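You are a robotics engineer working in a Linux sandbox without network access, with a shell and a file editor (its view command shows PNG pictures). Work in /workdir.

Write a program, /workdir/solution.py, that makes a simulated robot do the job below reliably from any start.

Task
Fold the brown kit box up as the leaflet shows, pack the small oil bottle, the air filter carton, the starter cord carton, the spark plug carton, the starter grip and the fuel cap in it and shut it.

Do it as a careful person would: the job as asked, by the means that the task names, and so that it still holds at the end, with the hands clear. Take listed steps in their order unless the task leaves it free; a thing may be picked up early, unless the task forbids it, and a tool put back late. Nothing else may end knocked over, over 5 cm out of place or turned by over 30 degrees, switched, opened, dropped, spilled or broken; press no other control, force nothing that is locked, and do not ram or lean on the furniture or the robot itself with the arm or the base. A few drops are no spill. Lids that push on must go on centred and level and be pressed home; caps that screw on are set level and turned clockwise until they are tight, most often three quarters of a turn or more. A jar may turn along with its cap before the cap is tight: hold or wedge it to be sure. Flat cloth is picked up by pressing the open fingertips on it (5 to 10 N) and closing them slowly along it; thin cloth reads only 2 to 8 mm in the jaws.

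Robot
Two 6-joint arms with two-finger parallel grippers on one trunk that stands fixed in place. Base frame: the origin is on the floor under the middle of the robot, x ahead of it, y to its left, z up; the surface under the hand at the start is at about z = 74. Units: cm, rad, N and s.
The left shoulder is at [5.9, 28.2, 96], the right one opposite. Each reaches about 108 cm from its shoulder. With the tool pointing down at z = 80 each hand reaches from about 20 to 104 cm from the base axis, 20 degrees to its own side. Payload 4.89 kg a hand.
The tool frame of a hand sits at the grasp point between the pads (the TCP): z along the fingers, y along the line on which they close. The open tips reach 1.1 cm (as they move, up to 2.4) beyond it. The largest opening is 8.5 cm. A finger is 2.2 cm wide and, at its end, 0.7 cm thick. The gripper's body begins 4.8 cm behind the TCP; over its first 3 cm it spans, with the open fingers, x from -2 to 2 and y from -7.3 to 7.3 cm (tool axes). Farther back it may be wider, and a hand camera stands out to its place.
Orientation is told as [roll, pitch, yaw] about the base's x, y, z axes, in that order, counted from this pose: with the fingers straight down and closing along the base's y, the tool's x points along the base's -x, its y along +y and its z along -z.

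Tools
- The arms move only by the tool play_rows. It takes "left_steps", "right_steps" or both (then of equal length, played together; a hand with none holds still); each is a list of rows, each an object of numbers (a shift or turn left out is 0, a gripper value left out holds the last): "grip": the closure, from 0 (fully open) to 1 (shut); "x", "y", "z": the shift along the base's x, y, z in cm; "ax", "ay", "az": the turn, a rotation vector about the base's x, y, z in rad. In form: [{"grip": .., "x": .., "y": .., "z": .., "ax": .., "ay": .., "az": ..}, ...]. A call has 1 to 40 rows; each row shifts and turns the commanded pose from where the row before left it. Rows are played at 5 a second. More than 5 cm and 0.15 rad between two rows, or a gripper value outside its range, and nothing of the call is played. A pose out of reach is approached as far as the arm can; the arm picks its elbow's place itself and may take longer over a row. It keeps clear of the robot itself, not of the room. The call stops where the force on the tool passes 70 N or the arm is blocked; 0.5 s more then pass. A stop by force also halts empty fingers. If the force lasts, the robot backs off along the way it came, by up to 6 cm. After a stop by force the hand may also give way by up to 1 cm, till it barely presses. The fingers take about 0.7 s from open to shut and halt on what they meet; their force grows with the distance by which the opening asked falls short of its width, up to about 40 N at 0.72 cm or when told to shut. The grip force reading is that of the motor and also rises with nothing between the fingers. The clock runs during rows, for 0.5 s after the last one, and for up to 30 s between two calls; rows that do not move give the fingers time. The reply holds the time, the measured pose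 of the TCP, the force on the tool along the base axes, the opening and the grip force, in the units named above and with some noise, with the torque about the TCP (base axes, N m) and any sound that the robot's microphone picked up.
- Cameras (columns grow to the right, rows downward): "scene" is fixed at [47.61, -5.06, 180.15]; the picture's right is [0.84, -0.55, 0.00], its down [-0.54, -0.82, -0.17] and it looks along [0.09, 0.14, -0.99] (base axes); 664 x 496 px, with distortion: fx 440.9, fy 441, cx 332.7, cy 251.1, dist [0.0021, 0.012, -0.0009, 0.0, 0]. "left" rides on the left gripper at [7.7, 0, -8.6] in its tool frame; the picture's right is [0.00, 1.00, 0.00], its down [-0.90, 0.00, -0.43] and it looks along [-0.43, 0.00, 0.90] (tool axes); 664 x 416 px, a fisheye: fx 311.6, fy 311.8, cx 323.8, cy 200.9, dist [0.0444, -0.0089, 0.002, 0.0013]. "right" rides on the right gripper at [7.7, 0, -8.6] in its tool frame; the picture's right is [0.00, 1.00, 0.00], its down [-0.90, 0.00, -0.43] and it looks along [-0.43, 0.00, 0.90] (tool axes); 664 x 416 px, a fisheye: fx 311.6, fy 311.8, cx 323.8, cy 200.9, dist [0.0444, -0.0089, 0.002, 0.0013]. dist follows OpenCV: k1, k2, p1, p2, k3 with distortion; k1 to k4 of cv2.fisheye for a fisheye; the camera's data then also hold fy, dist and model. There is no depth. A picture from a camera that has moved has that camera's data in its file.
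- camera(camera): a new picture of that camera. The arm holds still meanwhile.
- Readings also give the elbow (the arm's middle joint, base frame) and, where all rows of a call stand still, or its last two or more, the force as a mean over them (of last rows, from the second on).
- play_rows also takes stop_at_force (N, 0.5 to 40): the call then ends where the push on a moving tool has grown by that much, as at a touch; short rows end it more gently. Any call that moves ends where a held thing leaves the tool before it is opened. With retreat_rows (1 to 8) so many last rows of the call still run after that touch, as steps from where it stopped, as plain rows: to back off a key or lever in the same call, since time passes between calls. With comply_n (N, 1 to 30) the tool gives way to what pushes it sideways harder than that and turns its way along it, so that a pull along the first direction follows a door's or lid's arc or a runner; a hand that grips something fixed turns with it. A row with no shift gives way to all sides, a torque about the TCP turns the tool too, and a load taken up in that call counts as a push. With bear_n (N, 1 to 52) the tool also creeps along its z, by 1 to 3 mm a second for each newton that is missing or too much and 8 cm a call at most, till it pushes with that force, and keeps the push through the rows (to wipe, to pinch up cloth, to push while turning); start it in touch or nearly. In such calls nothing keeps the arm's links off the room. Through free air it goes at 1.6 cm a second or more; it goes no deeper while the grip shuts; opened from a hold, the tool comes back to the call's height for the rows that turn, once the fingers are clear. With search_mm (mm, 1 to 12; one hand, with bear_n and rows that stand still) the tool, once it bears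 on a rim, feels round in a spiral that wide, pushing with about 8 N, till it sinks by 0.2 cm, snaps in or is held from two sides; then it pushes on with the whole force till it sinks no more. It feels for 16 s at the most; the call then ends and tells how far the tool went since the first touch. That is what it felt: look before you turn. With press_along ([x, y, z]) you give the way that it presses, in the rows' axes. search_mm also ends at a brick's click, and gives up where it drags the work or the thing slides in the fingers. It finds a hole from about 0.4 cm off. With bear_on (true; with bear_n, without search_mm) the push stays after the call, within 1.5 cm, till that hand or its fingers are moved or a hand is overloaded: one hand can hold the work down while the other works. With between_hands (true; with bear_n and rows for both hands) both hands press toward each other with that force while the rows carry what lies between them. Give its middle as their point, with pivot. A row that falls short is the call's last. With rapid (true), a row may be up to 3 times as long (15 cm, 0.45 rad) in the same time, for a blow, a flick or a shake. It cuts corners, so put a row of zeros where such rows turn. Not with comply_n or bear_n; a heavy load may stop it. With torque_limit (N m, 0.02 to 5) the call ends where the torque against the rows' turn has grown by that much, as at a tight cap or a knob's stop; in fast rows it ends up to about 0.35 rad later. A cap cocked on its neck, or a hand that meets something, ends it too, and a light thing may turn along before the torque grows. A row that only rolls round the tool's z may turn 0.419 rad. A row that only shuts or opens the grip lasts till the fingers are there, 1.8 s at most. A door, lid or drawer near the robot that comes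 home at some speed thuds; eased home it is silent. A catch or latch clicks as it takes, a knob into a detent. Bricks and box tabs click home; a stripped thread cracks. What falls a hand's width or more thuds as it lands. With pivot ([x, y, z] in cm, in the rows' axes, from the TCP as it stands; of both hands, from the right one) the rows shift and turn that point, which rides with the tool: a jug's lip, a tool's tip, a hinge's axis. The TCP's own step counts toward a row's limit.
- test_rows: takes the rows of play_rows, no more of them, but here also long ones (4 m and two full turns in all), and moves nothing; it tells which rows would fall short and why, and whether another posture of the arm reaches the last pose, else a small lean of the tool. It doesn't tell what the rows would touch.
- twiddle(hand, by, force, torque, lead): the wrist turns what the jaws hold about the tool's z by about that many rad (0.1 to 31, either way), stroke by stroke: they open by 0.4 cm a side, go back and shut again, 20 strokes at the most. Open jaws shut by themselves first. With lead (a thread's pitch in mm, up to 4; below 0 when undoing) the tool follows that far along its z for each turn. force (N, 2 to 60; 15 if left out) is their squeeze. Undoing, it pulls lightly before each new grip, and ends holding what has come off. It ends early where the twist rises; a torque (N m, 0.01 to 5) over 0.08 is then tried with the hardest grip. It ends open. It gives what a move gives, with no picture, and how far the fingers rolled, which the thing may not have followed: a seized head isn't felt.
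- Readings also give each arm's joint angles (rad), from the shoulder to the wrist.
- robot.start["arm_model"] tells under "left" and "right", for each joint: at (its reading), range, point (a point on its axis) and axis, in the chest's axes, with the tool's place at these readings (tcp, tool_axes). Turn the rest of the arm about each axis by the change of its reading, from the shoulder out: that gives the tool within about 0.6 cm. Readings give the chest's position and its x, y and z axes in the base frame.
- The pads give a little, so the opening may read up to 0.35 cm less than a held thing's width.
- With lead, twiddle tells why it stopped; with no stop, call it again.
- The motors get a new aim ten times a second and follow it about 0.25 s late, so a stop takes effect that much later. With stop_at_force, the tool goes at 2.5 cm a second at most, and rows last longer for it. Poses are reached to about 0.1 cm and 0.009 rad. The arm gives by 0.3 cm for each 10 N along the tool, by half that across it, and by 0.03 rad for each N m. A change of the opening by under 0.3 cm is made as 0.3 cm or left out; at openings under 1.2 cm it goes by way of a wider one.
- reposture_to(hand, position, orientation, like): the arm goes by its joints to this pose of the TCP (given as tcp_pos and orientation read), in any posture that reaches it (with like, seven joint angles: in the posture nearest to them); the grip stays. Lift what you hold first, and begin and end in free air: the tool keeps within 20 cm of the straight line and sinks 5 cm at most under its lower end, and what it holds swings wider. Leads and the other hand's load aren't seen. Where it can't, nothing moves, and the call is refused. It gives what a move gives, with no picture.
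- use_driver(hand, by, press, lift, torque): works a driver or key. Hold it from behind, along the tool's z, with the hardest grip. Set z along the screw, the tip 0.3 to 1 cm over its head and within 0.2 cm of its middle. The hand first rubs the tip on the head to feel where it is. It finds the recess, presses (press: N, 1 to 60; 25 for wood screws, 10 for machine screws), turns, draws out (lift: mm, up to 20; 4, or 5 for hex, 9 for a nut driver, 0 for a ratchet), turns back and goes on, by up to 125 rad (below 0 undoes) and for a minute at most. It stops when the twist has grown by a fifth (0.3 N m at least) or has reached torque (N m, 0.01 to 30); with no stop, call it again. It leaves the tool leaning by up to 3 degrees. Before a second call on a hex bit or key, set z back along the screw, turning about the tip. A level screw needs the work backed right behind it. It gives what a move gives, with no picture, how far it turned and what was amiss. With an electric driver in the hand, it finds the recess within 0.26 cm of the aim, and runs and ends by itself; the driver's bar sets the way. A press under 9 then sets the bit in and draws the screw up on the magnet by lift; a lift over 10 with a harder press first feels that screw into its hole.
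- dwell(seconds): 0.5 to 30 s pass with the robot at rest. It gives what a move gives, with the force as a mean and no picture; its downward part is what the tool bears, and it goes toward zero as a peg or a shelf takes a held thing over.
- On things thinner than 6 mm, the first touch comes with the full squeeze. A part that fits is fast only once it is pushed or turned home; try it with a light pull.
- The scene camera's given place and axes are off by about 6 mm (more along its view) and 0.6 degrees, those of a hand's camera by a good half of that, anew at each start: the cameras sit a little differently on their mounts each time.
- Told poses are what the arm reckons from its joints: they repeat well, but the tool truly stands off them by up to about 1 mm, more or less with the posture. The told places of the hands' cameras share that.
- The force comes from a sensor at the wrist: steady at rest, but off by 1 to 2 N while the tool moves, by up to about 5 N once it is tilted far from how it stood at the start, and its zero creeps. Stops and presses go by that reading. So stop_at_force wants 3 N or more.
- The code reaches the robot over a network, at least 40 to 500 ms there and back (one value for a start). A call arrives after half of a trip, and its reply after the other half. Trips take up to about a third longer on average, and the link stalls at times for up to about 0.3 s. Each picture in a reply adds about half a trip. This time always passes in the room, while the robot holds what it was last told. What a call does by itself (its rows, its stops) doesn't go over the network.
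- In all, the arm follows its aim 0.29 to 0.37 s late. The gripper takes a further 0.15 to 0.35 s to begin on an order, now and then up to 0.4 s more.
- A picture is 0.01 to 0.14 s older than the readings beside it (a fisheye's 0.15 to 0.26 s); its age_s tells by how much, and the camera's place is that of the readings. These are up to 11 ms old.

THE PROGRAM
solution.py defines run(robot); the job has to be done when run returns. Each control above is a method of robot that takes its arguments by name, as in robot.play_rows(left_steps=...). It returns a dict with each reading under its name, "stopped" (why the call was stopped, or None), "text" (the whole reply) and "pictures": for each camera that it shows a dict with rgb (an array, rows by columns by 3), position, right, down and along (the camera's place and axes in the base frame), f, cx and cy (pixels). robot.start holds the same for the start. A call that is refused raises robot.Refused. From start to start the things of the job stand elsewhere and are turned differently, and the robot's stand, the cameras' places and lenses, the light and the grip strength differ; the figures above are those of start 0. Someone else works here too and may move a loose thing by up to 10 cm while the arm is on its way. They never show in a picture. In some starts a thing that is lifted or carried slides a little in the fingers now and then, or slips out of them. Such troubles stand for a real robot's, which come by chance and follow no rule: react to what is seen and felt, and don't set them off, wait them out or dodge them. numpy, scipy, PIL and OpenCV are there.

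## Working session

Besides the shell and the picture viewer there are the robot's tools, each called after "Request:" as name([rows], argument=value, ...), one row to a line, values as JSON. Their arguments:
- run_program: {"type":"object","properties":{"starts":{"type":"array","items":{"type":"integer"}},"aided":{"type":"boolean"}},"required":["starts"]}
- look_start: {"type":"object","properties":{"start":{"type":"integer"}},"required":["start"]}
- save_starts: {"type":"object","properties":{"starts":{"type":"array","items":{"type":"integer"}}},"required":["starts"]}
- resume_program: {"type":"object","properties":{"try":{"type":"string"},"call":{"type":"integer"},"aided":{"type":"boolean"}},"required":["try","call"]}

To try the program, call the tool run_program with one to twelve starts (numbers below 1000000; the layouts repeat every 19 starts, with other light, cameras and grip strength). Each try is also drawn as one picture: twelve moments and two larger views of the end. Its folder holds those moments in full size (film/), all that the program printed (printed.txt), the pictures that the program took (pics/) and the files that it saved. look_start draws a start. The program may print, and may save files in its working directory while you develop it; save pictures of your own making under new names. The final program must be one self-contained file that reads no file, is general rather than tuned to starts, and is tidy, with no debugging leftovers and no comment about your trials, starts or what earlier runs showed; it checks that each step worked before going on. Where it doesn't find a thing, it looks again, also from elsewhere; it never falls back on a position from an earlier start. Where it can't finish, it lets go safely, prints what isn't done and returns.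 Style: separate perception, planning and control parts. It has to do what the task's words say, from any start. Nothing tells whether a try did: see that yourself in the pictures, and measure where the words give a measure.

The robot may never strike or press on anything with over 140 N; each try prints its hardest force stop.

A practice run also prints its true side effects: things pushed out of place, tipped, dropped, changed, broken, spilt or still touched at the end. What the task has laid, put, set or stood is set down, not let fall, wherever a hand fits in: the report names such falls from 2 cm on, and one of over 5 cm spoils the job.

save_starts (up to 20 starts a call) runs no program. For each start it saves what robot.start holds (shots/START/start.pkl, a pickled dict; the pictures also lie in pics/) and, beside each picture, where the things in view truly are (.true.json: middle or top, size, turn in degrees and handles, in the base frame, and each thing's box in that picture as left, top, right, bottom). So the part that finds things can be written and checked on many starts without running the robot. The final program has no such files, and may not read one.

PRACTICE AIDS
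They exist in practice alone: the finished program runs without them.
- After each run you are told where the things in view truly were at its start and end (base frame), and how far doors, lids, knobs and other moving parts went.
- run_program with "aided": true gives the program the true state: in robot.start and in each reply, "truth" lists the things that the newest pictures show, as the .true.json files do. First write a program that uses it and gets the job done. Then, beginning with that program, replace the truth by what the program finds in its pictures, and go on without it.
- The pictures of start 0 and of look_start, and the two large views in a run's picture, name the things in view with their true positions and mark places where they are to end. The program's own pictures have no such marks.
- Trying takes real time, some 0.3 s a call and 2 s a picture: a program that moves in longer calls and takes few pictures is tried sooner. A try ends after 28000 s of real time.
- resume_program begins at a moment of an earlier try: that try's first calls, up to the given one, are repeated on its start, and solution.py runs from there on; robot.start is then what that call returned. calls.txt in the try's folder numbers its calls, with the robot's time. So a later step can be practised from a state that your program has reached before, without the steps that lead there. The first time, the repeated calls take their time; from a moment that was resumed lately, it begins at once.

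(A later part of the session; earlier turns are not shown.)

```bash
cd /workdir; cat src/e_job.py
```

```text
# ----------------------------------------------------------------------------
# Control: keeping track of the box and the parts
# ----------------------------------------------------------------------------

class Bench:
    """The arms at the table, and what is known of where things lie."""

    def __init__(self, robot):
        self.arms = Arms(robot)
        self.cameras = {hand: Camera() for hand in HANDS}
        self.table_edge = self.frame = self.first_sighting = None
        self.parts = {}
        self.lid_raised = False

    @property
    def front(self):
        return self.frame.front_hand

    @property
    def lid(self):
        return self.frame.lid_hand

    def move(self, paths, **options):
        """Plays waypoints that are given in the box frame."""
        return self.arms.follow({hand: [replace(way, pose=self.frame.tool_pose(way.pose)) for way in ways]
                                 for hand, ways in paths.items()}, **options)

    def at(self, hand):
        return self.frame.local_pose(self.arms.aim[hand])

    def raised(self, hand, height=11.0):
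        """A waypoint in the box frame straight above the hand, at this height at least."""
        return Way(above(self.at(hand), max(height, self.at(hand)[2, 3])))

    def route(self, hand, end, height):
        """Waypoints in the base frame from where a hand is to over a pose, round the leaflet and over the lid."""
        poses = route(self.arms.aim[hand], end, height, self.table_edge)
        return [Way(matrix) for matrix in (over_lid(poses, self.frame) if self.lid_raised else poses)]

    def withdraw(self, hand):
        """Eases a hand's grip and takes it straight up."""
        here = self.arms.aim[hand]
        self.arms.follow({hand: [Way(here, gap=self.arms.gap(hand) + 1.0, rest=0.8), Way(above(here, max(here[2, 3], TABLE_Z + 24)), 10)]})

    def view(self, hand):
        return View(self.arms.picture(hand), self.cameras[hand])

    def look_round(self, stations, hands=HANDS):
        """Views of the whole table from high above it."""
        self.arms.follow({hand: [Way(above(self.arms.aim[hand], max(self.arms.aim[hand][2, 3], TABLE_Z + 22)))] for hand in hands})
        views = []
        for station in stations:
            self.arms.follow({hand: [Way(survey_pose(hand, station), gap=MAX_GAP, rest=0.6)] for hand in hands})
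            views += [self.view(hand) for hand in hands]
        return views

    def survey(self):
        """Finds the table's edge, the flat blank and the parts, and learns the cameras' mounts."""
        views = []
        for stations in SURVEYS:
            views += self.look_round(stations)
            if self.frame is None and not self._find_blank(views):
                continue
            self._note_parts(views, [part for part in PARTS if part not in self.parts])
            if len(self.parts) == len(PARTS):
                break
        if self.frame is None:
            raise Trouble('the flat box was not found')

    def _find_blank(self, views):
        self.table_edge = find_table_edge(views)
        if self.table_edge is None:
            return False
        rough = search_box(views, (BLANK,), (self.table_edge + 5, -30), (self.table_edge + 40, 30), range(0, 360, 3))
        sighting = Sighting(list(views), (BLANK,), rough)
        fit_box([sighting], calibrate=True)
        if support(views, sighting.frame, BLANK) < 0.6:
            return False
        self.frame, self.first_sighting = sighting.frame, sighting
        for camera in self.cameras.values():
            learn_colours(camera, views, self.table_edge, self.frame)
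        return True

    def _note_parts(self, views, parts):
        for part in parts:
            found = find_part(views, part, (self.table_edge, -62), (self.table_edge + 65, 62), 0.16)
            if found is not None:
                self.parts[part] = found

    def search_part(self, part):
        """Looks for a part that isn't where it was, from one round of stations after another."""
        self.parts.pop(part, None)
        for stations in SURVEYS:
            self._note_parts(self.look_round(stations), [part])
            if part in self.parts:
                return
        raise Trouble(f'the {part.name} was not found')

    def look(self, *hands, shift=(0.0, 0.0, 0.0)):
        """Views of the box from its two ends."""
        stations = {self.front: FRONT_LOOK, self.lid: LID_LOOK}
        self.move({hand: [self.raised(hand), Way(shifted(stations[hand], np.array(shift)), gap=MAX_GAP, rest=0.6)] for hand in hands})
        return [self.view(hand) for hand in hands]

    def sharpen(self, views, *outlines):
        """Corrects the box's place on the edges in these views. Tells whether they bear it out."""
        sighting = Sighting(views, outlines, self.frame)
        fit_box([sighting])
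        if min(support(views, sighting.frame, outline) for outline in outlines) < 0.6:
            return False
        self.frame = sighting.frame
        return True

    def locate_box(self, *outlines):
        """Finds the box with both hands, also where it isn't where it was. Returns the views."""
        for shift in ((0.0, 0.0, 0.0), (0.0, 0.0, 0.0), (3.0, 0.0, 8.0), (-4.0, 0.0, 8.0)):
            views, known = self.look(*HANDS, shift=shift), self.frame
            found = self.sharpen(views, *outlines)
            if not found:
                middle = np.array([known.x, known.y])
                self.frame = search_box(views, outlines, middle - 15, middle + 15, known.heading + np.arange(-36, 37, 3))
                found = self.sharpen(views, *outlines)
            if not found:
                self.frame = known
            elif np.hypot(self.frame.x - known.x, self.frame.y - known.y) < 5.0:
                return views
        raise Trouble('the box was not found again')


# ----------------------------------------------------------------------------
# Control: handling the parts
# ----------------------------------------------------------------------------

class Packer:
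    """Moves the parts out of the way and into the box."""
    TRIES = 4

    def __init__(self, bench):
        self.bench, self.arms = bench, bench.arms
        self.holding = None

    def clear_working_area(self):
        """Sets aside the parts that lie where the blank or the fingers have to go."""
        bench = self.bench
        area = working_area(bench.frame, working_frame(bench.frame, bench.table_edge))
        for part in list(bench.parts):
            for _ in range(self.TRIES):
                if part not in bench.parts:
                    self._sight(part)
                if clearance(area, part, bench.parts[part]) > 1.5:
                    break
                self._attempt(lambda: self._set_aside(part, area))
            else:
                raise Trouble(f'the {part.name} stays in the way')

    def gather(self):
        """Draws the parts that lie far out nearer, while the box is still flat, and leaves none in the way."""
        for part in list(self.bench.parts):
            if not self._plan(part).upright:
                self._reach(part)
        self.clear_working_area()

    def pack(self):
        """Puts each part at its place in the tray, and checks at the end that they all still lie in it."""
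        views = self.bench.locate_box(TRAY)
        for part in PARTS:
            views = self._pack(part)
        for part in PARTS:
            if not self._lies(views, part, is_inside):
                self._pack(part)

    def lower_held_part(self):
        """Brings a part that is still in the fingers straight down until it rests."""
        if self.holding:
            hand = self.holding.hand
            self.arms.follow({hand: [Way(above(self.arms.aim[hand], self.holding.pose[2, 3]), 2.5)]}, stop_at_force=4.0)

    def _attempt(self, step):
        """Runs a step; after a slip the hand rises, and the part has to be looked for."""
        try:
            step()
        except Slip:
            grasp, self.holding = self.holding, None
            del self.bench.parts[grasp.part]
            self.bench.move({grasp.hand: [self.bench.raised(grasp.hand, 22.0)]})

    def _pack(self, part):
        """Returns the views that were taken once the part lay at its place."""
        for _ in range(self.TRIES):
            self._attempt(lambda: self._put_in(part))
            views = self.bench.locate_box(TRAY)
            if self._lies(views, part, is_at_slot):
                return views
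        raise Trouble(f'the {part.name} is not packed')

    def _put_in(self, part):
        """Sets a part down at its place, or a little beside it where it meets something; failing that, puts it back."""
        bench = self.bench
        grasp = self._take(part)
        target = slot_pose(grasp, bench.frame)
        poses = route_to_tray(grasp.pose, target, bench.frame, bench.table_edge)
        self._carry(grasp, poses)
        if any(self._lower(grasp, shifted(target, bench.frame.axes @ nudge)) for nudge in NUDGES):
            bench.parts[part] = slot_place(part, bench.frame)
        else:
            self._carry(grasp, poses[::-1])
            self._lower(grasp, grasp.pose)
        self._let_go(grasp)

    def _lies(self, views, part, test):
        """Whether a part passes a test of its place in the tray; where the views leave a doubt, a hand takes a closer look."""
        bench = self.bench
        slot = slot_place(part, bench.frame)
        found = find_part(views, part, slot.xy - 4, slot.xy + 4, 0.08, CARD)
        if found is not None:
            bench.parts[part] = found
        if found is None or not test(part, found, bench.frame):
            self._sight(part)
        return test(part, bench.parts[part], bench.frame)

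    def _set_aside(self, part, area):
        bench = self.bench
        grasp, found = self._take(part), bench.parts[part]
        spot = free_spot(area, bench.table_edge, part, found, [other for other in bench.parts.values() if other is not found])
        target = shifted(grasp.pose, np.r_[spot.xy - found.xy, -grasp.floor])
        self._carry(grasp, route(grasp.pose, target, 7.0, bench.table_edge))
        self._lower(grasp, target)
        self._let_go(grasp)
        bench.parts[part] = spot

    def _go_over(self, hand, matrix, gap):
        """Parks the other hand and brings this one to a pose from above."""
        bench, other = self.bench, next(other for other in HANDS if other != hand)
        self.arms.follow({other: bench.route(other, parking_pose(other, bench.frame), 24.0)})
        ways = bench.route(hand, matrix, 14.0)
        self.arms.follow({hand: [replace(ways[0], gap=gap)] + ways[1:] + [Way(matrix, rest=0.6)]})

    def _plan(self, part):
        return plan_grasp(part, self.bench.parts[part], self.bench.frame)

    def _is_hemmed_in(self, grasp):
        return self.bench.lid_raised and not grasp.floor and meets_box(grasp.pose, grasp.part.width + GRASP_PLAY, self.bench.frame)

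    def _sight(self, part):
        """Looks at a part from right above it until it lies as it was expected to. Returns its grasp."""
        bench = self.bench
        for _ in range(2 * self.TRIES):
            searched = part not in bench.parts
            if searched:
                bench.search_part(part)
            expected, grasp = bench.parts[part], self._plan(part)
            if self._is_hemmed_in(grasp):
                self._drag_out(part)
                continue
            self._go_over(grasp.hand, grasp.hover, MAX_GAP)
            found = find_part([bench.view(grasp.hand)], part, expected.xy - 12, expected.xy + 12, 0.08, grasp.floor, searched)
            if found is None:
                del bench.parts[part]
                continue
            bench.parts[part] = found
            better = self._plan(part)
            step = difference(grasp.pose, better.pose)
            as_expected = better.hand == grasp.hand and np.linalg.norm(step[:3]) < 2.0 and np.linalg.norm(step[3:]) < 0.4
            if as_expected and not self._is_hemmed_in(better):
                return better
        raise Trouble(f'the {part.name} could not be made out')

    def _drag_out(self, part):
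        """Draws a part away from the box under the fingertips, and looks where the part and the box then lie."""
        bench = self.bench
        hand, on_top, pull = plan_drag(part, bench.parts[part], bench.frame)
        over = shifted(on_top, W * 1.3)
        self._go_over(hand, shifted(over, pull), 0.0)
        self.arms.follow({hand: [Way(over, 8, rest=0.4)]})
        if self.arms.follow({hand: [Way(shifted(on_top, -W * 0.9), 1.5)]}, stop_at_force=4.0):
            pressed = shifted(self.arms.aim[hand], -W * 0.15)
            self.arms.follow({hand: [Way(pressed, rest=0.4), Way(shifted(pressed, pull), 4, rest=0.4)]})
        self.arms.follow({hand: [Way(shifted(self.arms.aim[hand], W * 1.5), 5), Way(shifted(over, pull), 8), Way(above(shifted(over, pull), TABLE_Z + 24))]})
        bench.locate_box(TRAY)
        bench.search_part(part)

    def _reach(self, part):
        """Sights a part, and hooks it nearer as long as an upright hand doesn't reach it. Returns its grasp."""
        for _ in range(self.TRIES):
            grasp = self._sight(part)
            if grasp.upright:
                return grasp
            hand, found = grasp.hand, self.bench.parts[part]
            behind, pull = plan_hook(hand, part, found)
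            self.arms.follow({hand: [Way(shifted(behind, W * 8), gap=0.0, rest=0.4), Way(shifted(behind, W * 3), 12)]})
            self.arms.follow({hand: [Way(behind, 2.5)]}, stop_at_force=4.0)
            end = shifted(self.arms.aim[hand], pull)
            self.arms.follow({hand: [Way(end, 5), Way(shifted(end, W * 8), 10)]})
            self.bench.parts[part] = found.moved(pull)
        raise Trouble(f'the {part.name} is out of reach')

    def _take(self, part):
        """Grips a part where it lies."""
        for _ in range(self.TRIES):
            grasp = self._reach(part)
            hand, over = grasp.hand, shifted(grasp.pose, W * (part.height + 0.5))
            self.arms.follow({hand: [Way(shifted(over, W * 3), gap=part.width + GRASP_PLAY, rest=0.4), Way(over, 12)]})
            if not self.arms.follow({hand: [Way(grasp.pose, 2.5)]}, stop_at_force=5.0):
                self.arms.follow({hand: [Way(grasp.pose, gap=part.width - 0.7, rest=1.0)]})
                if abs(self.arms.gap(hand) - part.width + 0.1) < 0.35:
                    self.holding = grasp
                    return grasp
            wider = max(self.arms.gap(hand), part.width) + 1.0
            self.arms.follow({hand: [Way(self.arms.aim[hand], gap=wider, rest=0.6), Way(grasp.hover, 10)]})
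        raise Trouble(f'the {part.name} could not be gripped')

    def _carry(self, grasp, poses):
        self.arms.follow({grasp.hand: [Way(matrix, 14.0) for matrix in poses]}, carrying=True)
        INHAND(self, grasp)

    def _lower(self, grasp, target):
        """Lowers the held part by feel. Tells whether it got down to the pose, and didn't come to rest on something else."""
        hand = grasp.hand
        clear = shifted(self.arms.aim[hand], W * 0.4)
        self.arms.follow({hand: [Way(clear), Way(above(target, clear[2, 3]), 5, rest=0.4)]}, carrying=True)
        descent = [Way(shifted(target, W * 0.4), 2.5), Way(shifted(target, -W * 0.05), 1.0)]
        self.arms.follow({hand: descent}, carrying=True, stop_at_force=4.0)
        return self.arms.aim[hand][2, 3] < target[2, 3] + 1.3

    def _let_go(self, grasp):
        hand = grasp.hand
        self.arms.follow({hand: [Way(self.arms.aim[hand], gap=grasp.part.width + 0.7, rest=0.8)]})
        self.holding = None
        self.arms.follow({hand: [Way(shifted(self.arms.aim[hand], W * 3), 8), Way(above(self.arms.aim[hand], TABLE_Z + 12))]})


# ----------------------------------------------------------------------------
# Control: folding the box
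# ----------------------------------------------------------------------------

class Folder:
    """Folds the box. One hand holds the card down while the other works."""
    TRIES = 3

    def __init__(self, bench):
        self.bench, self.arms = bench, bench.arms

    def square_blank(self):
        """Slides the blank under both hands' fingertips to its working place. It lags behind them, so they go farther."""
        bench, lead = self.bench, 1.2
        goal = working_frame(bench.frame, bench.table_edge)
        for _ in range(2 * self.TRIES):
            start = bench.frame
            self._slide(goal, lead)
            views = bench.locate_box(BLANK)
            if well_placed(bench.frame, goal):
                sighting = Sighting(views, (BLANK,), bench.frame)
                fit_box([bench.first_sighting, sighting], calibrate=True)
                bench.frame = sighting.frame
                return
            asked, made = travel(start, goal), travel(start, bench.frame)
            DBG('slide', lead, (asked @ made) / (asked @ asked) / lead)
            lead = np.clip(lead * (asked @ asked) / max(asked @ made, 0.1), 1.0, 2.0)
        raise Trouble('the blank could not be slid to a working place')

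    def _slide(self, goal, lead):
        bench, rotation = self.bench, hand_down(0, 8, 0)
        bench.move({hand: [bench.raised(hand, 16.0)] + plan_press(spot[:2], rotation, 0.65, MAX_GAP)
                    for hand, spot in zip((bench.front, bench.lid), SLIDE_SPOTS)})
        frames = frames_between(bench.frame, goal, int(lead * abs(travel(bench.frame, goal)).max() / 0.9) + 2, lead)
        self.arms.follow({hand: [Way(frame.tool_pose(bench.at(hand))) for frame in frames] for hand in HANDS})
        bench.frame = goal

    def _hold(self, hand, point, rotation, press=1.6, level=CARD):
        *approach, pressed = plan_press(point, rotation, press, level=level)
        self.bench.move({hand: [self.bench.raised(hand)] + approach})
        free = self.arms.force(hand)
        self.bench.move({hand: [pressed]})
        DBG('hold', press, self.arms.force(hand) - free)
        if (self.arms.force(hand) - free)[2] < 5 * press:
            raise Trouble('the hand that should hold the box down meets nothing')

    def _lift_edge(self, hand, panel, press=15.0, end=56):
        """Rubs a flat panel's edge up with one pad, so that it stays a little open."""
        bench = self.bench
        for height, level in ((10.0, -0.1), (4.0, -0.2), (4.0, 0.0), (4.0, -0.1)):
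            bench.move({hand: panel.approach(height, level)})
            bench.move({hand: [Way(bench.at(hand), rest=1.2)]}, bear_n=press, press_along=(bench.frame.axes @ -panel.out).tolist())
            arc = panel.rub_up(bench.at(hand), end)
            bench.move({hand: arc})
            loaded = self.arms.force(hand)
            bench.move({hand: panel.let_back(arc)})
            if np.linalg.norm(loaded - self.arms.force(hand)) > 2.0:
                return
        raise Trouble('a panel could not be lifted off the table')

    def _stand_up(self, lifted, pushed, rotation, end, hold, back, press=15.0):
        """Lifts a flat panel's edge at one place and pushes the panel over at another, so that it stays standing."""
        bench = self.bench
        self._lift_edge(bench.lid, lifted, press)
        bench.move({bench.lid: pushed.push_over(bench.at(bench.lid), rotation, end, hold, back)})

    def _fold_until_done(self, name, hand, fold, is_open, sides=(1, -1), shift=(0.0, 0.0, 0.0)):
        """Folds a panel on each side, looks at them and folds again those that are still open."""
        for _ in range(self.TRIES):
            for su in sides:
                fold(su)
            view, = self.bench.look(hand, shift=shift)
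            sides = [su for su in sides if is_open(view, su)]
            DBG('open', name, sides)
            if not sides:
                return
        raise Trouble(f'{name} does not stay folded')

    def fold_sides(self):
        """Stands both side walls up."""
        bench, rotation = self.bench, hand_down(90, 18, 90)

        def fold(su):
            bench.move({bench.lid: [Way(tips_at((0, 6, 9), rotation))]})
            self._stand_up(side_panel(su, 1.5), side_panel(su, 2.3), rotation, 165, 4.0, 75)
            bench.move({bench.lid: [Way(tips_at((0, 6, 9), rotation))]})

        self._hold(bench.front, (0, -1), hand_down(0, 40, -90))
        bench.sharpen(bench.look(bench.lid), BLANK)
        self._fold_until_done('a side wall', bench.lid, fold, lambda view, su: side_is_open(view, bench.frame, su), shift=-4 * V)

    def fold_ears(self):
        """Turns the back ears in, then the front ones."""
        bench = self.bench
        self._fold_ears(bench.lid, 1, FLAT_LID)
        bench.move({bench.front: [bench.raised(bench.front, 12.0), Way(tips_at((0, -16, 16), hand_down(-90)))]})
        self._hold(bench.lid, (0, 2.3), hand_down(90, 26, 90))
        self._fold_ears(bench.front, -1, FLAT_FRONT)

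    def _fold_ears(self, hand, sv, outline):
        bench = self.bench

        def is_open(view, su):
            bench.sharpen([view], outline)
            return ear_is_open(view, bench.frame, su, sv)

        bench.sharpen(bench.look(hand), outline)
        self._fold_until_done('an ear', hand, lambda su: bench.move({hand: plan_ear(su, sv)}), is_open)

    def fold_front(self):
        """Rolls the front wall over the ears and presses its tabs home."""
        bench, hand = self.bench, self.bench.front
        self._grip_inner_wall()
        bench.move({hand: plan_front_crease()})
        for _ in range(self.TRIES):
            clicks = self.arms.clicks
            self._roll_front()
            views = bench.look(hand)
            DBG('front', self.arms.clicks - clicks, round(support(views, bench.frame, FRONT_WALL, 0.4), 2), round(support(views, bench.frame, TRAY, 0.4), 2))
            if self.arms.clicks > clicks and support(views, bench.frame, FRONT_WALL, 0.4) > 0.6:
                return
        raise Trouble('the front wall does not lock')

    def _grip_inner_wall(self):
        bench, hand = self.bench, self.bench.front
        for _ in range(self.TRIES):
            self._lift_edge(hand, INNER_PANEL, end=88)
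            bench.move({hand: [bench.raised(hand, 10.0)] + plan_fork()})
            if self._holds_card(hand):
                return
            bench.move({hand: plan_fork()[1::-1]})
        raise Trouble('the inner wall could not be gripped')

    def _holds_card(self, hand):
        return self.arms.gap(hand) > 0.12

    def _roll_front(self):
        bench, hand = self.bench, self.bench.front
        bench.move({hand: plan_roll()})
        bench.move({hand: [Way(squeezing(2.2), 3, gap=0.0, rest=0.6)]})
        for _ in range(8):
            if self.arms.gap(hand) < 1.1:
                break
            bench.move({hand: [Way(squeezing(self.arms.gap(hand) - 0.5), 2, rest=0.6)]})
        bench.move({hand: [Way(bench.at(hand), rest=0.6), Way(bench.at(hand), gap=3.0, rest=1.0), bench.raised(hand, 12.0)]})
        bench.move({hand: plan_press((0, -7.8), hand_down(0), 0.3, level=5.5)})
        for force in (20, 35):
            bench.move({hand: [Way(bench.at(hand), rest=1.6)]}, bear_n=force)

    def crease_lid(self):
        """Stands the lid's two wings and its flap up while the lid lies flat."""
        bench, hand, rotation = self.bench, self.bench.lid, hand_down(90, 18, 90)

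        def fold_wing(su):
            bench.move({hand: [Way(tips_at((0, 28.5, 9), rotation))]})
            self._stand_up(wing_panel(su, 23.5), wing_panel(su, 24), rotation, 172, 4.0, 80)
            bench.move({hand: [Way(tips_at((0, 28.5, 9), rotation))]})

        def fold_flap(_):
            bench.move({hand: [Way(tips_at((0, 33, 10), hand_down(0)), gap=RUB_GAP)]})
            self._stand_up(FLAP_PANEL, FLAP_PANEL, hand_down(0, 8, 90), 112, 1.0, 50, press=18.0)

        bench.locate_box(FLAT_LID, TRAY)
        bench.move({hand: [Way(pose((0, 31, 24), hand_down(90)))]})
        self._hold(bench.front, (0, 19.9), hand_down(0, 40, -90))
        self._fold_until_done('a wing', hand, fold_wing, lambda view, su: wing_is_open(view, bench.frame, su), shift=5 * V)
        self._hold(bench.front, (0, 17), hand_down(0, 40, -90), 1.7)
        self._fold_until_done('the flap', hand, fold_flap, lambda view, _: flap_is_open(view, bench.frame), (1,), 5 * V)

    def raise_lid(self):
        """Sets the back wall's crease, so that wall and lid stand off the table."""
        bench, hand = self.bench, self.bench.lid
        self._hold(bench.front, (0, 4.3), hand_down(0, 30, -90), 1.3)
        for _ in range(self.TRIES):
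            bench.move({hand: plan_pinch()})
            bench.move({hand: plan_back_crease() if self._holds_card(hand) else plan_pinch()[1::-1]})
            if not lid_is_flat(bench.look(hand)[0], bench.frame):
                bench.lid_raised = True
                return
            bench.move({hand: [Way(pose((0, 33, 24), hand_down(45)))]})
        raise Trouble('the lid does not stay raised')

    def shut_lid(self):
        """Shuts the lid, and looks whether it stays down with the hands off it."""
        bench = self.bench
        for _ in range(self.TRIES):
            self._tuck_lid_in()
            views = dict(zip(HANDS, bench.locate_box(TRAY)))
            if lid_is_shut(views[bench.front], views[bench.lid], bench.frame):
                return
        raise Trouble('the lid does not stay shut')

    def _tuck_lid_in(self):
        """One hand lowers the lid while the other tucks its flap in behind the front wall."""
        bench, front, lid = self.bench, self.bench.front, self.bench.lid
        self._hold(front, (0, -7.6), hand_down(0, 55, -90), 0.6, 5.4)
        bench.move({lid: plan_lid_push()})
        bench.move({front: [Way(shifted(bench.at(front), W * 1.5 - V), 8), Way(shifted(tucking(62, 50, 2.5), -V * 4))]})
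        bench.move({front: [Way(shifted(tucking(66, 50, 1.3), -V * 2))], lid: [Way(straddling(68), 3)]})
        bench.move({front: [Way(tucking(66, flap, 1.3), 5) for flap in (50, 62, 74, 86, 98, 110)]})
        for angle in (74, 79, 83):
            bench.move({front: [Way(shifted(tucking(66, 110, 1.3), -0.15 * (V + W)), 2.5)], lid: [Way(straddling(angle), 1.5)]})
        bench.move({front: [Way(shifted(bench.at(front), W * 0.5 - V * 2), 4), Way(tips_at((0, -10, 9), hand_down(0, 55, -90)))]})
        bench.move({lid: [Way(straddling(angle), 3) for angle in (87, 92)]})
        over, pressed = plan_press((0, -6.6), hand_down(0, 55, -90), 0.6, level=5.4)[1:]
        bench.move({front: [over, pressed]})
        bench.move({front: [over], lid: [Way(shifted(bench.at(lid), 1.5 * (V + W)), 6), Way(shifted(bench.at(lid), V * 6 + W * 10))]})
        bench.move({front: [replace(pressed, rest=1.0), replace(over, speed=3.0), Way(above(over.pose, 16.0))]})


def run(robot):
    """Folds the tray, packs it and shuts it, step by step; a step that can't be finished ends the job."""
    bench = Bench(robot)
    packer, folder = Packer(bench), Folder(bench)
    steps = [('finding the box and the parts', bench.survey),
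             ('making room', packer.clear_working_area),
             ('squaring the blank', folder.square_blank),
             ('gathering the parts', packer.gather),
             ('folding the sides', folder.fold_sides),
             ('folding the ears', folder.fold_ears),
             ('folding the front wall', folder.fold_front),
             ('creasing the wings and the flap', folder.crease_lid),
             ('raising the lid', folder.raise_lid),
             ('packing', packer.pack),
             ('shutting the lid', folder.shut_lid)]
    for index, (_, step) in enumerate(steps):
        try:
            step()
        except (Trouble, robot.Refused) as trouble:
            print(f"Stopped because {trouble}. Not done: {', '.join(name for name, _ in steps[index:])}.")
            for release in (packer.lower_held_part, lambda: bench.withdraw('left'), lambda: bench.withdraw('right')):
                with suppress(Trouble, robot.Refused):
                    release()
            return
    print('The box is folded, packed and shut.')
```

```bash
cd /workdir; cat src/c_plan.py
```

```text
# ----------------------------------------------------------------------------
# Planning: poses of the hand
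# ----------------------------------------------------------------------------

def hand_down(camera, lean=0.0, toward=0.0):
    """Fingers down and the camera at the heading `camera`, then leant toward another heading."""
    x = heading(camera)
    upright = np.column_stack([x, np.cross(-W, x), -W])
    return turn(np.cross(W, heading(toward)), lean) @ upright


def half_span(rotation, direction, gap=0.0):
    """How far the fingertips spread from their middle in a direction."""
    x, y, _ = np.abs(direction @ rotation)
    return x * FINGER_WIDTH / 2 + y * (gap / 2 + FINGER_THICK)


def tips_at(point, rotation, gap=0.0):
    """The pose that has the fingertips' middle over a point and their lowest corner at its height."""
    middle = np.asarray(point, float) + W * half_span(rotation, W, gap)
    return pose(middle - rotation[:, 2] * tip_reach(gap), rotation)


def above(matrix, height):
    """The same pose with the TCP at this height."""
    return shifted(matrix, W * (height - matrix[2, 3]))


def wrist_turn(start, end):
    """The poses on the way to `end`; the wrist's stop bars any turn in which the camera passes the robot's forward direction."""
    first, last = (bearing(matrix[:, 0]) % 360 for matrix in (start, end))
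    if abs(last - first) < 170:
        return [end]
    return [pose((start[:3, 3] + end[:3, 3]) / 2, hand_down((first + last) / 2)), end]


def outward(hand):
    """The sign of y on a hand's own side."""
    return 1 if hand == 'left' else -1


SURVEYS = (  # rounds of the left hand's stations: x, y, z and the camera's heading
    ((70, 22, 110, 270), (60, 24, 112, 180), (70, 32, 110, 90)),
    ((52, 40, 108, 180), (82, 38, 108, 180), (66, 42, 108, 100)),
    ((72, 18, 116, 200), (50, 30, 110, 250), (84, 26, 108, 130)))
FRONT_LOOK = pose((0.0, -9.0, 28.0), hand_down(-90))
LID_LOOK = pose((0.0, 19.5, 28.0), hand_down(90))


def survey_pose(hand, station):
    x, y, z, camera = station
    return pose((x, y * outward(hand), z), hand_down(camera * outward(hand)))


def parking_pose(hand, frame):
    return pose((frame.x + 2, 42 * outward(hand), TABLE_Z + 24), hand_down(135 * outward(hand)))


# ----------------------------------------------------------------------------
# Planning: room to work (base frame)
# ----------------------------------------------------------------------------

BLANK_MIDDLE = 7.0 * V
SLIDE_SPOTS = [(0.0, -9.0, 0.0), (0.0, 23.0, 0.0)]
FINGER_SPOTS = [(su * u, v, 0.0) for su in (1, -1) for u, v in ((17.6, 0.0), (17.6, 4.0), (16.3, 25.5), (2.0, -24.0), (2.0, 35.0))]


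def working_frame(frame, table_edge):
    """The nearest place at which the blank lies square to the robot, in reach and clear of the leaflet.

    Its near wing juts over the table's edge there, which would else be in the way of the finger that lifts it.
    """
    middle = np.clip(frame.points(BLANK_MIDDLE)[1] * frame.side, -7.0, 1.0)
    return BoxFrame(table_edge + 13.0, (middle + BLANK_MIDDLE[1]) * frame.side, -90.0 * frame.side)


def well_placed(frame, goal):
    (front, _, _), (lid, across, _) = travel(frame, goal).reshape(2, 3)
    return abs(front) < 1.4 and -0.9 < lid < 1.2 and abs(across) < 2.0


def frames_between(start, goal, count, share=1.0):
    """The blank's places on a share of its way, as it slides and turns about its middle."""
    frames = []
    for part in np.linspace(0, share, count + 1)[1:]:
        angle = start.heading + part * wrap(goal.heading - start.heading)
        middle = (1 - part) * start.points(BLANK_MIDDLE) + part * goal.points(BLANK_MIDDLE)
        frames.append(BoxFrame(*(middle - BLANK_MIDDLE[1] * heading(angle))[:2], angle))
    return frames


def travel(start, end):
    """How far the two spots by which the blank is slid move from one of its places to another."""
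    return (end.points(SLIDE_SPOTS) - start.points(SLIDE_SPOTS)).ravel()


def working_area(start, goal):
    """The polygon that the blank sweeps and the fingers need round it."""
    points = [frame.points(BLANK.points) for frame in [start] + frames_between(start, goal, 4)] + [goal.points(FINGER_SPOTS)]
    return cv2.convexHull(np.vstack(points)[:, :2].astype(np.float32))


def footprint(part, found):
    """The corners and the sides' middles of the oblong that a part covers."""
    corners = block(-part.length / 2, part.length / 2, -part.width / 2, part.width / 2) @ turn(W, found.heading)[:2, :2].T + found.xy
    return np.vstack([corners, (corners + np.roll(corners, 1, 0)) / 2])


def clearance(area, part, found):
    """How far a part lies outside a polygon."""
    return min(-cv2.pointPolygonTest(area, tuple(map(float, point)), True) for point in footprint(part, found))


def free_spot(area, table_edge, part, found, others):
    """The nearest place for a part, on its own side, that is clear of the working area and the other parts."""
    spots = [Found(table_edge + x, y * np.sign(found.y), found.heading, found.match) for x in range(7, 31) for y in range(20, 53)]
    spots.sort(key=lambda spot: np.linalg.norm(spot.xy - found.xy))
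    for room, spacing in ((4.5, 9.5), (3.0, 8.0)):
        for spot in spots:
            if all(np.linalg.norm(spot.xy - other.xy) > spacing for other in others) and clearance(area, part, spot) > room:
                return spot
    raise Trouble(f'no free spot for the {part.name}')


# ----------------------------------------------------------------------------
# Planning: taking and placing the parts (base frame)
# ----------------------------------------------------------------------------

SLOTS = {  # u, v and the direction of the part's length
    BOTTLE: (-4.6, 3.0, 0), FILTER: (6.05, 2.6, 0), CORD: (-5.95, -2.85, 90),
    PLUG: (1.65, -2.15, 90), GRIP: (6.05, -3.05, 90), CAP: (-1.95, -2.3, 0)}
NUDGES = (0 * U, -0.45 * U, 0.45 * U, -0.5 * V, 0.5 * V)
GRASP_LEVEL, GRASP_PLAY = 0.5, 1.6
UPRIGHT_REACH = 89.0


@dataclass(frozen=True)
class Grasp:
    """How a hand takes a part: the tool's pose, and how far the part's middle lies from it toward the camera."""
    hand: str
    part: Part
    pose: np.ndarray
    offset: float
    floor: float

    @property
    def upright(self):
        return self.pose[2, 2] < -0.9999

    @property
    def hover(self):
        return shifted(self.pose, -10.0 * self.pose[:3, 2])


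def leaning(hand, xy):
    """How far, and toward which heading, a hand has to lean to reach a place on the table."""
    back = np.array([6.0, 42.0 * outward(hand)]) - xy
    return np.interp(np.linalg.norm(back) - UPRIGHT_REACH, [0, 8, 11, 14.5, 16.5], [0, 20, 30, 45, 58]), bearing(back)


def plan_grasp(part, found, frame):
    """With the nearer hand, across the part's width, the camera turned away from the leaflet."""
    hand, floor = 'left' if found.y > frame.y else 'right', floor_under(found, frame)
    liked = 150 * outward(hand)
    camera = liked if part.round else liked + wrap(found.heading - liked, 180)
    point = np.r_[found.xy, TABLE_Z + floor + GRASP_LEVEL] + part.grasp * heading(found.heading)
    rotation = hand_down(camera, *leaning(hand, point[:2]))
    return Grasp(hand, part, tips_at(point, rotation, part.width), -part.grasp * cosd(found.heading - camera), floor)


def meets_box(matrix, gap, frame):
    """Whether a hand that comes down to a pose beside the open box would touch its walls or its raised lid."""
    hull = np.array([(x * side, y * end, z) for side in (1, -1) for end in (1, -1)
                     for x, y, z in ((1.1, gap / 2 + 0.7, 2.0), (1.1, gap / 2 + 2.2, -2.0), (2.0, 7.3, -4.8), (4.0, 2.5, -6.5))]
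                    + [(10.0, 2.5, -6.5), (10.0, -2.5, -6.5)])
    u, v, w = frame.local(hull @ matrix[:3, :3].T + matrix[:3, 3]).T
    return bool(np.any((abs(u) < 11.3) & (v > -9.0) & (v < 26.5) & (w < np.maximum(5.8, 0.7 * v - 0.6))))


def plan_drag(part, found, frame):
    """A hand with its shut fingers on a part that the box hems in, leant clear of the box, and the pull that frees the part."""
    def is_free(pull):
        return not meets_box(plan_grasp(part, found.moved(pull), frame).pose, part.width + GRASP_PLAY, frame)

    length, hand = next((length, hand) for length in range(60) for hand in HANDS if is_free(length * outward(hand) * V))
    way, top = outward(hand) * V, np.r_[found.xy, TABLE_Z + part.height]
    leant = [tips_at(top, hand_down(angle * outward(hand), 40, angle * outward(hand))) for angle in (90, 75, 60, 45)]
    clear = (matrix for matrix in leant if not any(meets_box(shifted(matrix, step * way), 0.0, frame) for step in range(length)))
    return hand, next(clear, leant[0]), (length + 3.0) * way


def plan_hook(hand, part, found):
    """The shut fingers behind a part that is too far out, and the pull that brings it within an upright hand's reach."""
    _, back = leaning(hand, found.xy)
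    depth = abs(cosd(found.heading - back)) * part.length / 2 + abs(sind(found.heading - back)) * part.width / 2
    point = np.r_[found.xy, TABLE_Z + GRASP_LEVEL] - (depth + 1.4) * heading(back)
    pull = next(length for length in range(30) if not leaning(hand, found.xy + length * heading(back)[:2])[0]) + 1.5
    return tips_at(point, hand_down(back - 90 * outward(hand), leaning(hand, point[:2])[0], back)), pull * heading(back)


def slot_place(part, frame):
    u, v, direction = SLOTS[part]
    return Found(*frame.points([u, v, 0.0])[:2], frame.heading + 90 + direction, 0.0)


def slot_pose(grasp, frame):
    """The tool's pose with the part on the box's floor at its own place."""
    u, v, direction = SLOTS[grasp.part]
    camera = direction * (1 if grasp.hand == frame.lid_hand else -1)
    point = np.array([u, v, CARD + GRASP_LEVEL]) - grasp.offset * heading(camera)
    return frame.tool_pose(tips_at(point, hand_down(camera), grasp.part.width))


def floor_under(found, frame):
    """The height of what a part lies on: card within the box's bottom, else the table."""
    u, v, _ = frame.local(np.r_[found.xy, TABLE_Z])
    return CARD if abs(u) < HALF_WIDTH and abs(v) < HALF_DEPTH else 0.0


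def is_inside(part, found, frame):
    """Whether a part lies in the tray and leaves room for the lid's wings and flap."""
    u, v, _ = frame.local(np.c_[footprint(part, found), np.zeros(8)]).T
    return abs(u).max() < 9.7 and v.min() > -7.0 and v.max() < HALF_DEPTH


def is_at_slot(part, found, frame):
    """Whether a part in the tray also leaves the other parts their places."""
    slot = slot_place(part, frame)
    askew = 0.0 if part.round else wrap(found.heading - slot.heading, 180)
    return is_inside(part, found, frame) and np.linalg.norm(found.xy - slot.xy) < 1.2 and abs(askew) < 15


def route(start, end, height, table_edge):
    """Poses from one place to over another at a height over the table, keeping in front of the leaflet."""
    start, end = above(start, max(start[2, 3], TABLE_Z + height)), above(end, TABLE_Z + height)
    if np.linalg.norm(start[:2, 3] - end[:2, 3]) < 8:
        return [start, end]
    leave, arrive = (shifted(matrix, U * min(0.0, table_edge + 28 - matrix[0, 3])) for matrix in (start, end))
    return [start, leave, *wrist_turn(leave, arrive), end]


def route_to_tray(start, end, frame, table_edge):
    """Poses from a part's place to over the tray. They stay over the table and pass the raised lid on its far side."""
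    u, v, _ = frame.local(start[:3, 3])
    if v < HALF_DEPTH:
        return route(start, end, 11.0, table_edge)
    lane, height = -17.5, 12.5
    leave = pose(frame.points([lane, v if u < lane else min(v, 35.0), height]), start[:3, :3])
    arrive = pose(frame.points([lane, HALF_DEPTH, height]), end[:3, :3])
    return [above(start, TABLE_Z + height), leave, *wrist_turn(leave, arrive), above(end, TABLE_Z + height)]


def over_lid(poses, frame):
    """A route in short stages, lifted where it passes the raised lid."""
    stages = poses[:1]
    for start, end in zip(poses, poses[1:]):
        count = int(np.linalg.norm(difference(start, end)[:3]) / 4.0) + 1
        stages += [between(start, end, (k + 1) / count) for k in range(count)]

    def lowest(matrix):
        u, v, _ = frame.local(matrix[:3, 3])
        return TABLE_Z + 21.5 - 1.5 * np.hypot(max(abs(u) - 15.5, 0), max(abs(v - 22.0) - 9.0, 0))

    return [above(matrix, max(matrix[2, 3], lowest(matrix))) for matrix in stages]


# ----------------------------------------------------------------------------
# Planning: the folds (box frame)
# ----------------------------------------------------------------------------

RUB_GAP, RUB_PRESS = 7.0, 0.55


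@dataclass(frozen=True)
class Panel:
    """A panel that hinges at `crease` (on the table) and lies along `out` while it is flat.

    One with a second crease across it would buckle there, so the push on its edge has to `ease` off as it rises.
    """
    crease: np.ndarray
    out: np.ndarray
    length: float
    camera: float
    ease: float = 0.0

    def finger(self, rotation, distance, height):
        """Shut fingers with their leading face this far out from the crease."""
        return tips_at(self.crease + self.out * (distance + half_span(rotation, self.out)) + W * height, rotation)

    def pad(self, distance, level):
        """Open jaws across the panel, the outer finger's pad this far out and this high, the other clear of the card."""
        rotation = hand_down(self.camera, 4.0, bearing(self.out))
        return tips_at(self.crease + self.out * (distance - RUB_GAP / 2) + W * level, rotation, RUB_GAP)

    def approach(self, height, level):
        """Comes down to the table beside the flat panel and closes in on its edge."""
        beside, touching = self.pad(self.length + 0.9, level), self.pad(self.length - 0.2, level)
        return [Way(above(beside, height), gap=RUB_GAP, rest=0.2), Way(above(beside, 4)), Way(beside, 10), Way(touching, 4)]

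    def rub_up(self, start, end):
        """The arc from `start` along which the pad, pressed toward the crease, takes the edge up by friction."""
        radius, ways = self.length - RUB_PRESS, []
        for angle in range(8, end + 1, 8):
            eased = radius + np.interp(angle, [8, 24, 44, 60], [0, self.ease, self.ease, self.ease / 2])
            shift = eased * (self.out * cosd(angle) + W * sind(angle)) - radius * self.out
            ways.append(Way(shifted(start, shift), 2.0 if angle < 45 else 3.5))
        return ways

    def let_back(self, arc):
        """Follows the edge back down the arc and leaves it."""
        return [Way(way.pose, 10) for way in arc[-2:5:-2]] + [Way(shifted(arc[4].pose, self.out * 0.3 + W * 0.3), 10),
                                                              Way(shifted(arc[2].pose, self.out * 1.8 + W * 0.6), 10)]

    def push_at(self, rotation, angle, press=0.0, overlap=1.1):
        """The pose that holds the panel at an angle, with the fingers reaching below its edge."""
        reach = self.length if angle <= 90 else self.length - overlap
        distance = reach * cosd(angle) + CARD / 2 * sind(angle) - press
        height = CARD / 2 * (1 - cosd(angle)) + reach * sind(angle) - (overlap if angle <= 90 else 0)
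        return self.finger(rotation, distance, max(height, 0.0))

    def push_over(self, now, rotation, end, hold, back):
        """Takes a panel that stands a little open on to the angle `end`, holds it there to set the crease and eases it back."""
        start = self.push_at(rotation, 16, -1.0)
        ways = [Way(above(now, 8)), Way(above(start, 8), gap=0.0), Way(start, 10)]
        ways += [Way(self.push_at(rotation, angle, np.interp(angle, [29, 75], [0.35, 0.0])), 7)
                 for angle in np.linspace(16, end, int((end - 16) / 11) + 2)]
        ways += [Way(ways[-1].pose, rest=hold)] + [Way(self.push_at(rotation, angle), 10) for angle in np.linspace(end, back, 5)[1:]]
        return ways + [Way(above(ways[-1].pose, 11))]


def side_panel(su, v):
    return Panel(np.array([su * HALF_WIDTH, v, 0.0]), su * U, WALL, 90)


def wing_panel(su, v):
    return Panel(np.array([su * LID_HALF, v, 0.0]), su * U, WING, 90)


INNER_PANEL = Panel(-LID_V * V, -V, WALL_TOP + INNER_WALL, 0, ease=0.3)
FLAP_PANEL = Panel(FLAP_V * V, V, FLAP, 0)


def plan_press(point, rotation, press, gap=0.0, level=CARD):
    """Bears down on the card with the fingertips."""
    touch = tips_at(np.r_[point, level], rotation, gap)
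    return [Way(above(touch, 11), gap=gap), Way(shifted(touch, W * 0.6)), Way(shifted(touch, -W * press), 5)]


def plan_ear(su, sv, pinch=1.7):
    """Sweeps an ear round with one finger and pinches it toward its side, so that it sets square.

    The sweep begins low and far out: a push higher up tips the side wall in, and the ear then catches on the card below it.
    """
    rotation, gap = hand_down(90 * sv), 5.0

    def jaws(across, along, width, height=2.8):
        return tips_at([su * (HALF_WIDTH + across), sv * (EAR_V + along), height], rotation, width)

    def sweeping(angle):
        radius, height = np.interp(angle, [45, 80], [3.8, 3.0]), np.interp(angle, [45, 80], [1.2, 2.8])
        return jaws(0.2 + gap / 2 + FINGER_THICK * cosd(angle) - radius * sind(angle), radius * cosd(angle) + FINGER_WIDTH / 2, gap, height)

    start = shifted(sweeping(0), su * U * 2.5)
    ways = [Way(above(start, 10), gap=0.0, rest=0.4), Way(shifted(start, W * 0.3)), Way(shifted(start, W * 0.3), gap=gap, rest=0.6)]
    ways += [Way(sweeping(angle), 6) for angle in (0, 22, 45, 62, 78, 90)]
    ways += [Way(jaws(-0.3, -0.1, gap), 7), Way(jaws(-1.6, -0.4, gap), 7, rest=0.4)]
    ways += [Way(jaws(-1.0, -1.3, 3.2), 5, gap=3.2), Way(jaws(0.35 - pinch / 2, -2.3, pinch), 3, gap=pinch, rest=2.0)]
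    return ways + [Way(above(ways[-1].pose, 10), 12)]


def slope(angle):
    """The direction of a front panel that stands at this angle to its flat place."""
    return -V * cosd(angle) + W * sind(angle)


def wall_top(angle):
    return np.array([0.0, -HALF_DEPTH, CARD / 2]) + WALL * slope(angle)


def forking(wall, bend, depth=2.2, gap=CARD):
    """The jaws round the inner wall, their tips `depth` from the front wall's top."""
    tips = wall_top(wall) + depth * slope(wall + bend)
    rotation = hand_down(0, 90 - wall - bend, -90)
    return pose(tips - rotation[:, 2] * tip_reach(gap), rotation)


def plan_fork():
    """Takes the curled-up inner wall between the fingers."""
    return [Way(above(forking(0, 48, 8, 3), 11), gap=3.0), Way(forking(0, 48, 8, 3), rest=0.4), Way(forking(0, 48, 2.35, 3), 10),
            Way(forking(0, 48, 2.2, 1.5), gap=1.5, rest=0.6), Way(forking(0, 48), gap=0.0, rest=0.8)]


def plan_front_crease():
    """Stands the front wall up by the inner wall to set its crease, eases it back and lets go."""
    ways = [Way(forking(wall, bend), 6) for wall, bend in ((10, 45), (20, 40), (35, 35), (50, 27), (65, 20), (80, 12), (88, 8))]
    ways += [Way(ways[-1].pose, rest=3.0), Way(forking(70, 20), 8), Way(forking(52, 28), 8, rest=0.4)]
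    return ways + [Way(forking(52, 28, 2.2, 4.5), gap=4.5, rest=0.6), Way(forking(52, 28, 7.5, 4.5), 12)]


def rolling(wall, bend, lean, gap, radius):
    """The inner finger's tip on the inner wall, which is bent from the front wall by `bend`."""
    rotation = hand_down(0, lean, -90)
    along, normal = slope(wall + bend), slope(wall + bend - 90)
    contact = wall_top(wall) + WALL_TOP * slope(wall + min(bend, 90)) + (radius - WALL_TOP) * along + CARD / 2 * normal
    inward = -rotation[:, 1]
    corner = gap / 2 + (FINGER_THICK if inward @ normal < 0 else 0)
    return pose(contact - inward * corner - rotation[:, 2] * tip_reach(gap), rotation)


def plan_roll():
    """Rolls the inner wall over the ears with one finger, the other backing the front wall, and squeezes the two walls."""
    start = shifted(rolling(45, 32, 15, 4.5, 4.1), -V * 2.2)
    ways = [Way(above(start, 14.5), gap=4.5), Way(start, rest=0.4)]
    ways += [Way(rolling(wall, bend, lean, 4.5, radius), 6) for wall, bend, lean, radius in (
        (50, 35, 15, 4.1), (62, 42, 15, 4.1), (77, 48, 18, 4.1), (89, 54, 20, 4.1), (90, 67, 20, 4.1),
        (90, 80, 20, 4.1), (90, 93, 20, 4.1), (90, 108, 15, 4.2), (90, 124, 8, 4.4))]
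    ways += [Way(ways[-1].pose, rest=0.4), Way(rolling(90, 143, 0, 3.8, 5.2), 4, gap=3.8)]
    return ways + [Way(rolling(90, 156, 0, 2.9, 5.2), 3, gap=2.9, rest=0.6), Way(squeezing(3.5), 2, gap=3.5, rest=0.4)]


def squeezing(gap):
    """The jaws across the front wall and the foot of the inner wall."""
    return tips_at((0.0, -HALF_DEPTH - CARD + gap / 2, CARD + 0.3), hand_down(0), gap)


def rising(angle):
    """The direction of a back panel that is turned by this angle from its flat place."""
    return V * cosd(angle) + W * sind(angle)


def lid_hinge(wall):
    return np.array([0.0, HALF_DEPTH, CARD / 2]) + WALL * rising(wall)


def pinching(wall, lid, flap, depth=2.0, gap=CARD):
    """The jaws round the flap, their tips `depth` from its crease."""
    tips = lid_hinge(wall) + LID * rising(wall + lid) + depth * rising(wall + lid + flap)
    rotation = hand_down(0, 90 - wall - lid - flap, 90)
    return pose(tips - rotation[:, 2] * tip_reach(gap), rotation)


def plan_pinch():
    """Takes the creased flap between the fingers."""
    start = pinching(0, 0, 57, 8, 2.4)
    return [Way(above(start, 12), gap=2.4), Way(start, rest=0.4), Way(pinching(0, 0, 57, 2.0, 2.4), 8, rest=0.4),
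            Way(pinching(0, 0, 57), gap=0.0, rest=0.8)]


def plan_back_crease():
    """Stands the back wall up by the flap to set its crease, eases it back and lets go."""
    ways = [Way(pinching(wall, np.interp(wall, [25, 60], [0, 7]), np.interp(wall, [0, 90], [57, 16])), 8)
            for wall in (8, 16, 24, 32, 40, 48, 56, 64, 72, 80, 87)]
    ways += [Way(ways[-1].pose, rest=2.4)] + [Way(pinching(wall, 8, flap), 12) for wall, flap in ((75, 30), (62, 40), (50, 48))]
    return ways + [Way(ways[-1].pose, rest=0.4), Way(pinching(50, 8, 48, 2.0, 4), gap=4.0, rest=0.6), Way(pinching(50, 8, 48, 7, 4), 12)]


def closing(wall, lid, radius, lean, gap=8.3):
    """The front one of the open fingertips on the lid's outer face, `radius` from its hinge."""
    normal, rotation = rising(wall + lid - 90), hand_down(0, lean, 90)
    contact = lid_hinge(wall) + radius * rising(wall + lid) + CARD / 2 * normal
    corner = gap / 2 + (FINGER_THICK if rotation[:, 1] @ normal < 0 else 0)
    return pose(contact - rotation[:, 1] * corner - rotation[:, 2] * tip_reach(gap), rotation)


def straddling(lid, gap=8.3):
    """One fingertip on the lid and the other behind the back wall."""
    lean = np.interp(lid, [50, 64, 90], [45, 38, 18])
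    return closing(90, lid, (gap * cosd(lean) - 0.15) / sind(lid), lean, gap)


def plan_lid_push():
    """Reaches under the raised lid from behind, pushes the back wall upright and the lid most of the way down."""
    start = closing(22, 0, 14, 50, 5.0)
    ways = [Way(pose((0, 33, 24), hand_down(45)), gap=5.0), Way(shifted(start, V * 7 + W * 5)), Way(shifted(start, V * 3)), Way(start, 10)]
    ways += [Way(closing(36, 0, 12.5, 50, 5.0), 10), Way(closing(50, 3, 12, 50), 10, gap=8.3)]
    ways += [Way(closing(*stage), 10) for stage in ((62, 4, 12, 48), (76, 5, 12, 45), (90, 5, 12, 45),
                                                    (90, 15, 11.5, 45), (90, 25, 10, 45), (90, 36, 8.5, 45))]
    return ways + [Way(straddling(lid), 5) for lid in (50, 56, 62)]


def tucking(lid, flap, overlap):
    """The side of the shut fingers on the flap's edge, their tips `overlap` beyond it."""
    rotation = hand_down(0, 22, -90)
    edge = lid_hinge(90) + LID * rising(90 + lid) + FLAP * rising(90 + lid + flap) + CARD / 2 * rising(lid + flap)
    return pose(edge + rotation[:, 1] * FINGER_THICK + rotation[:, 2] * (overlap - tip_reach(0)), rotation)
```

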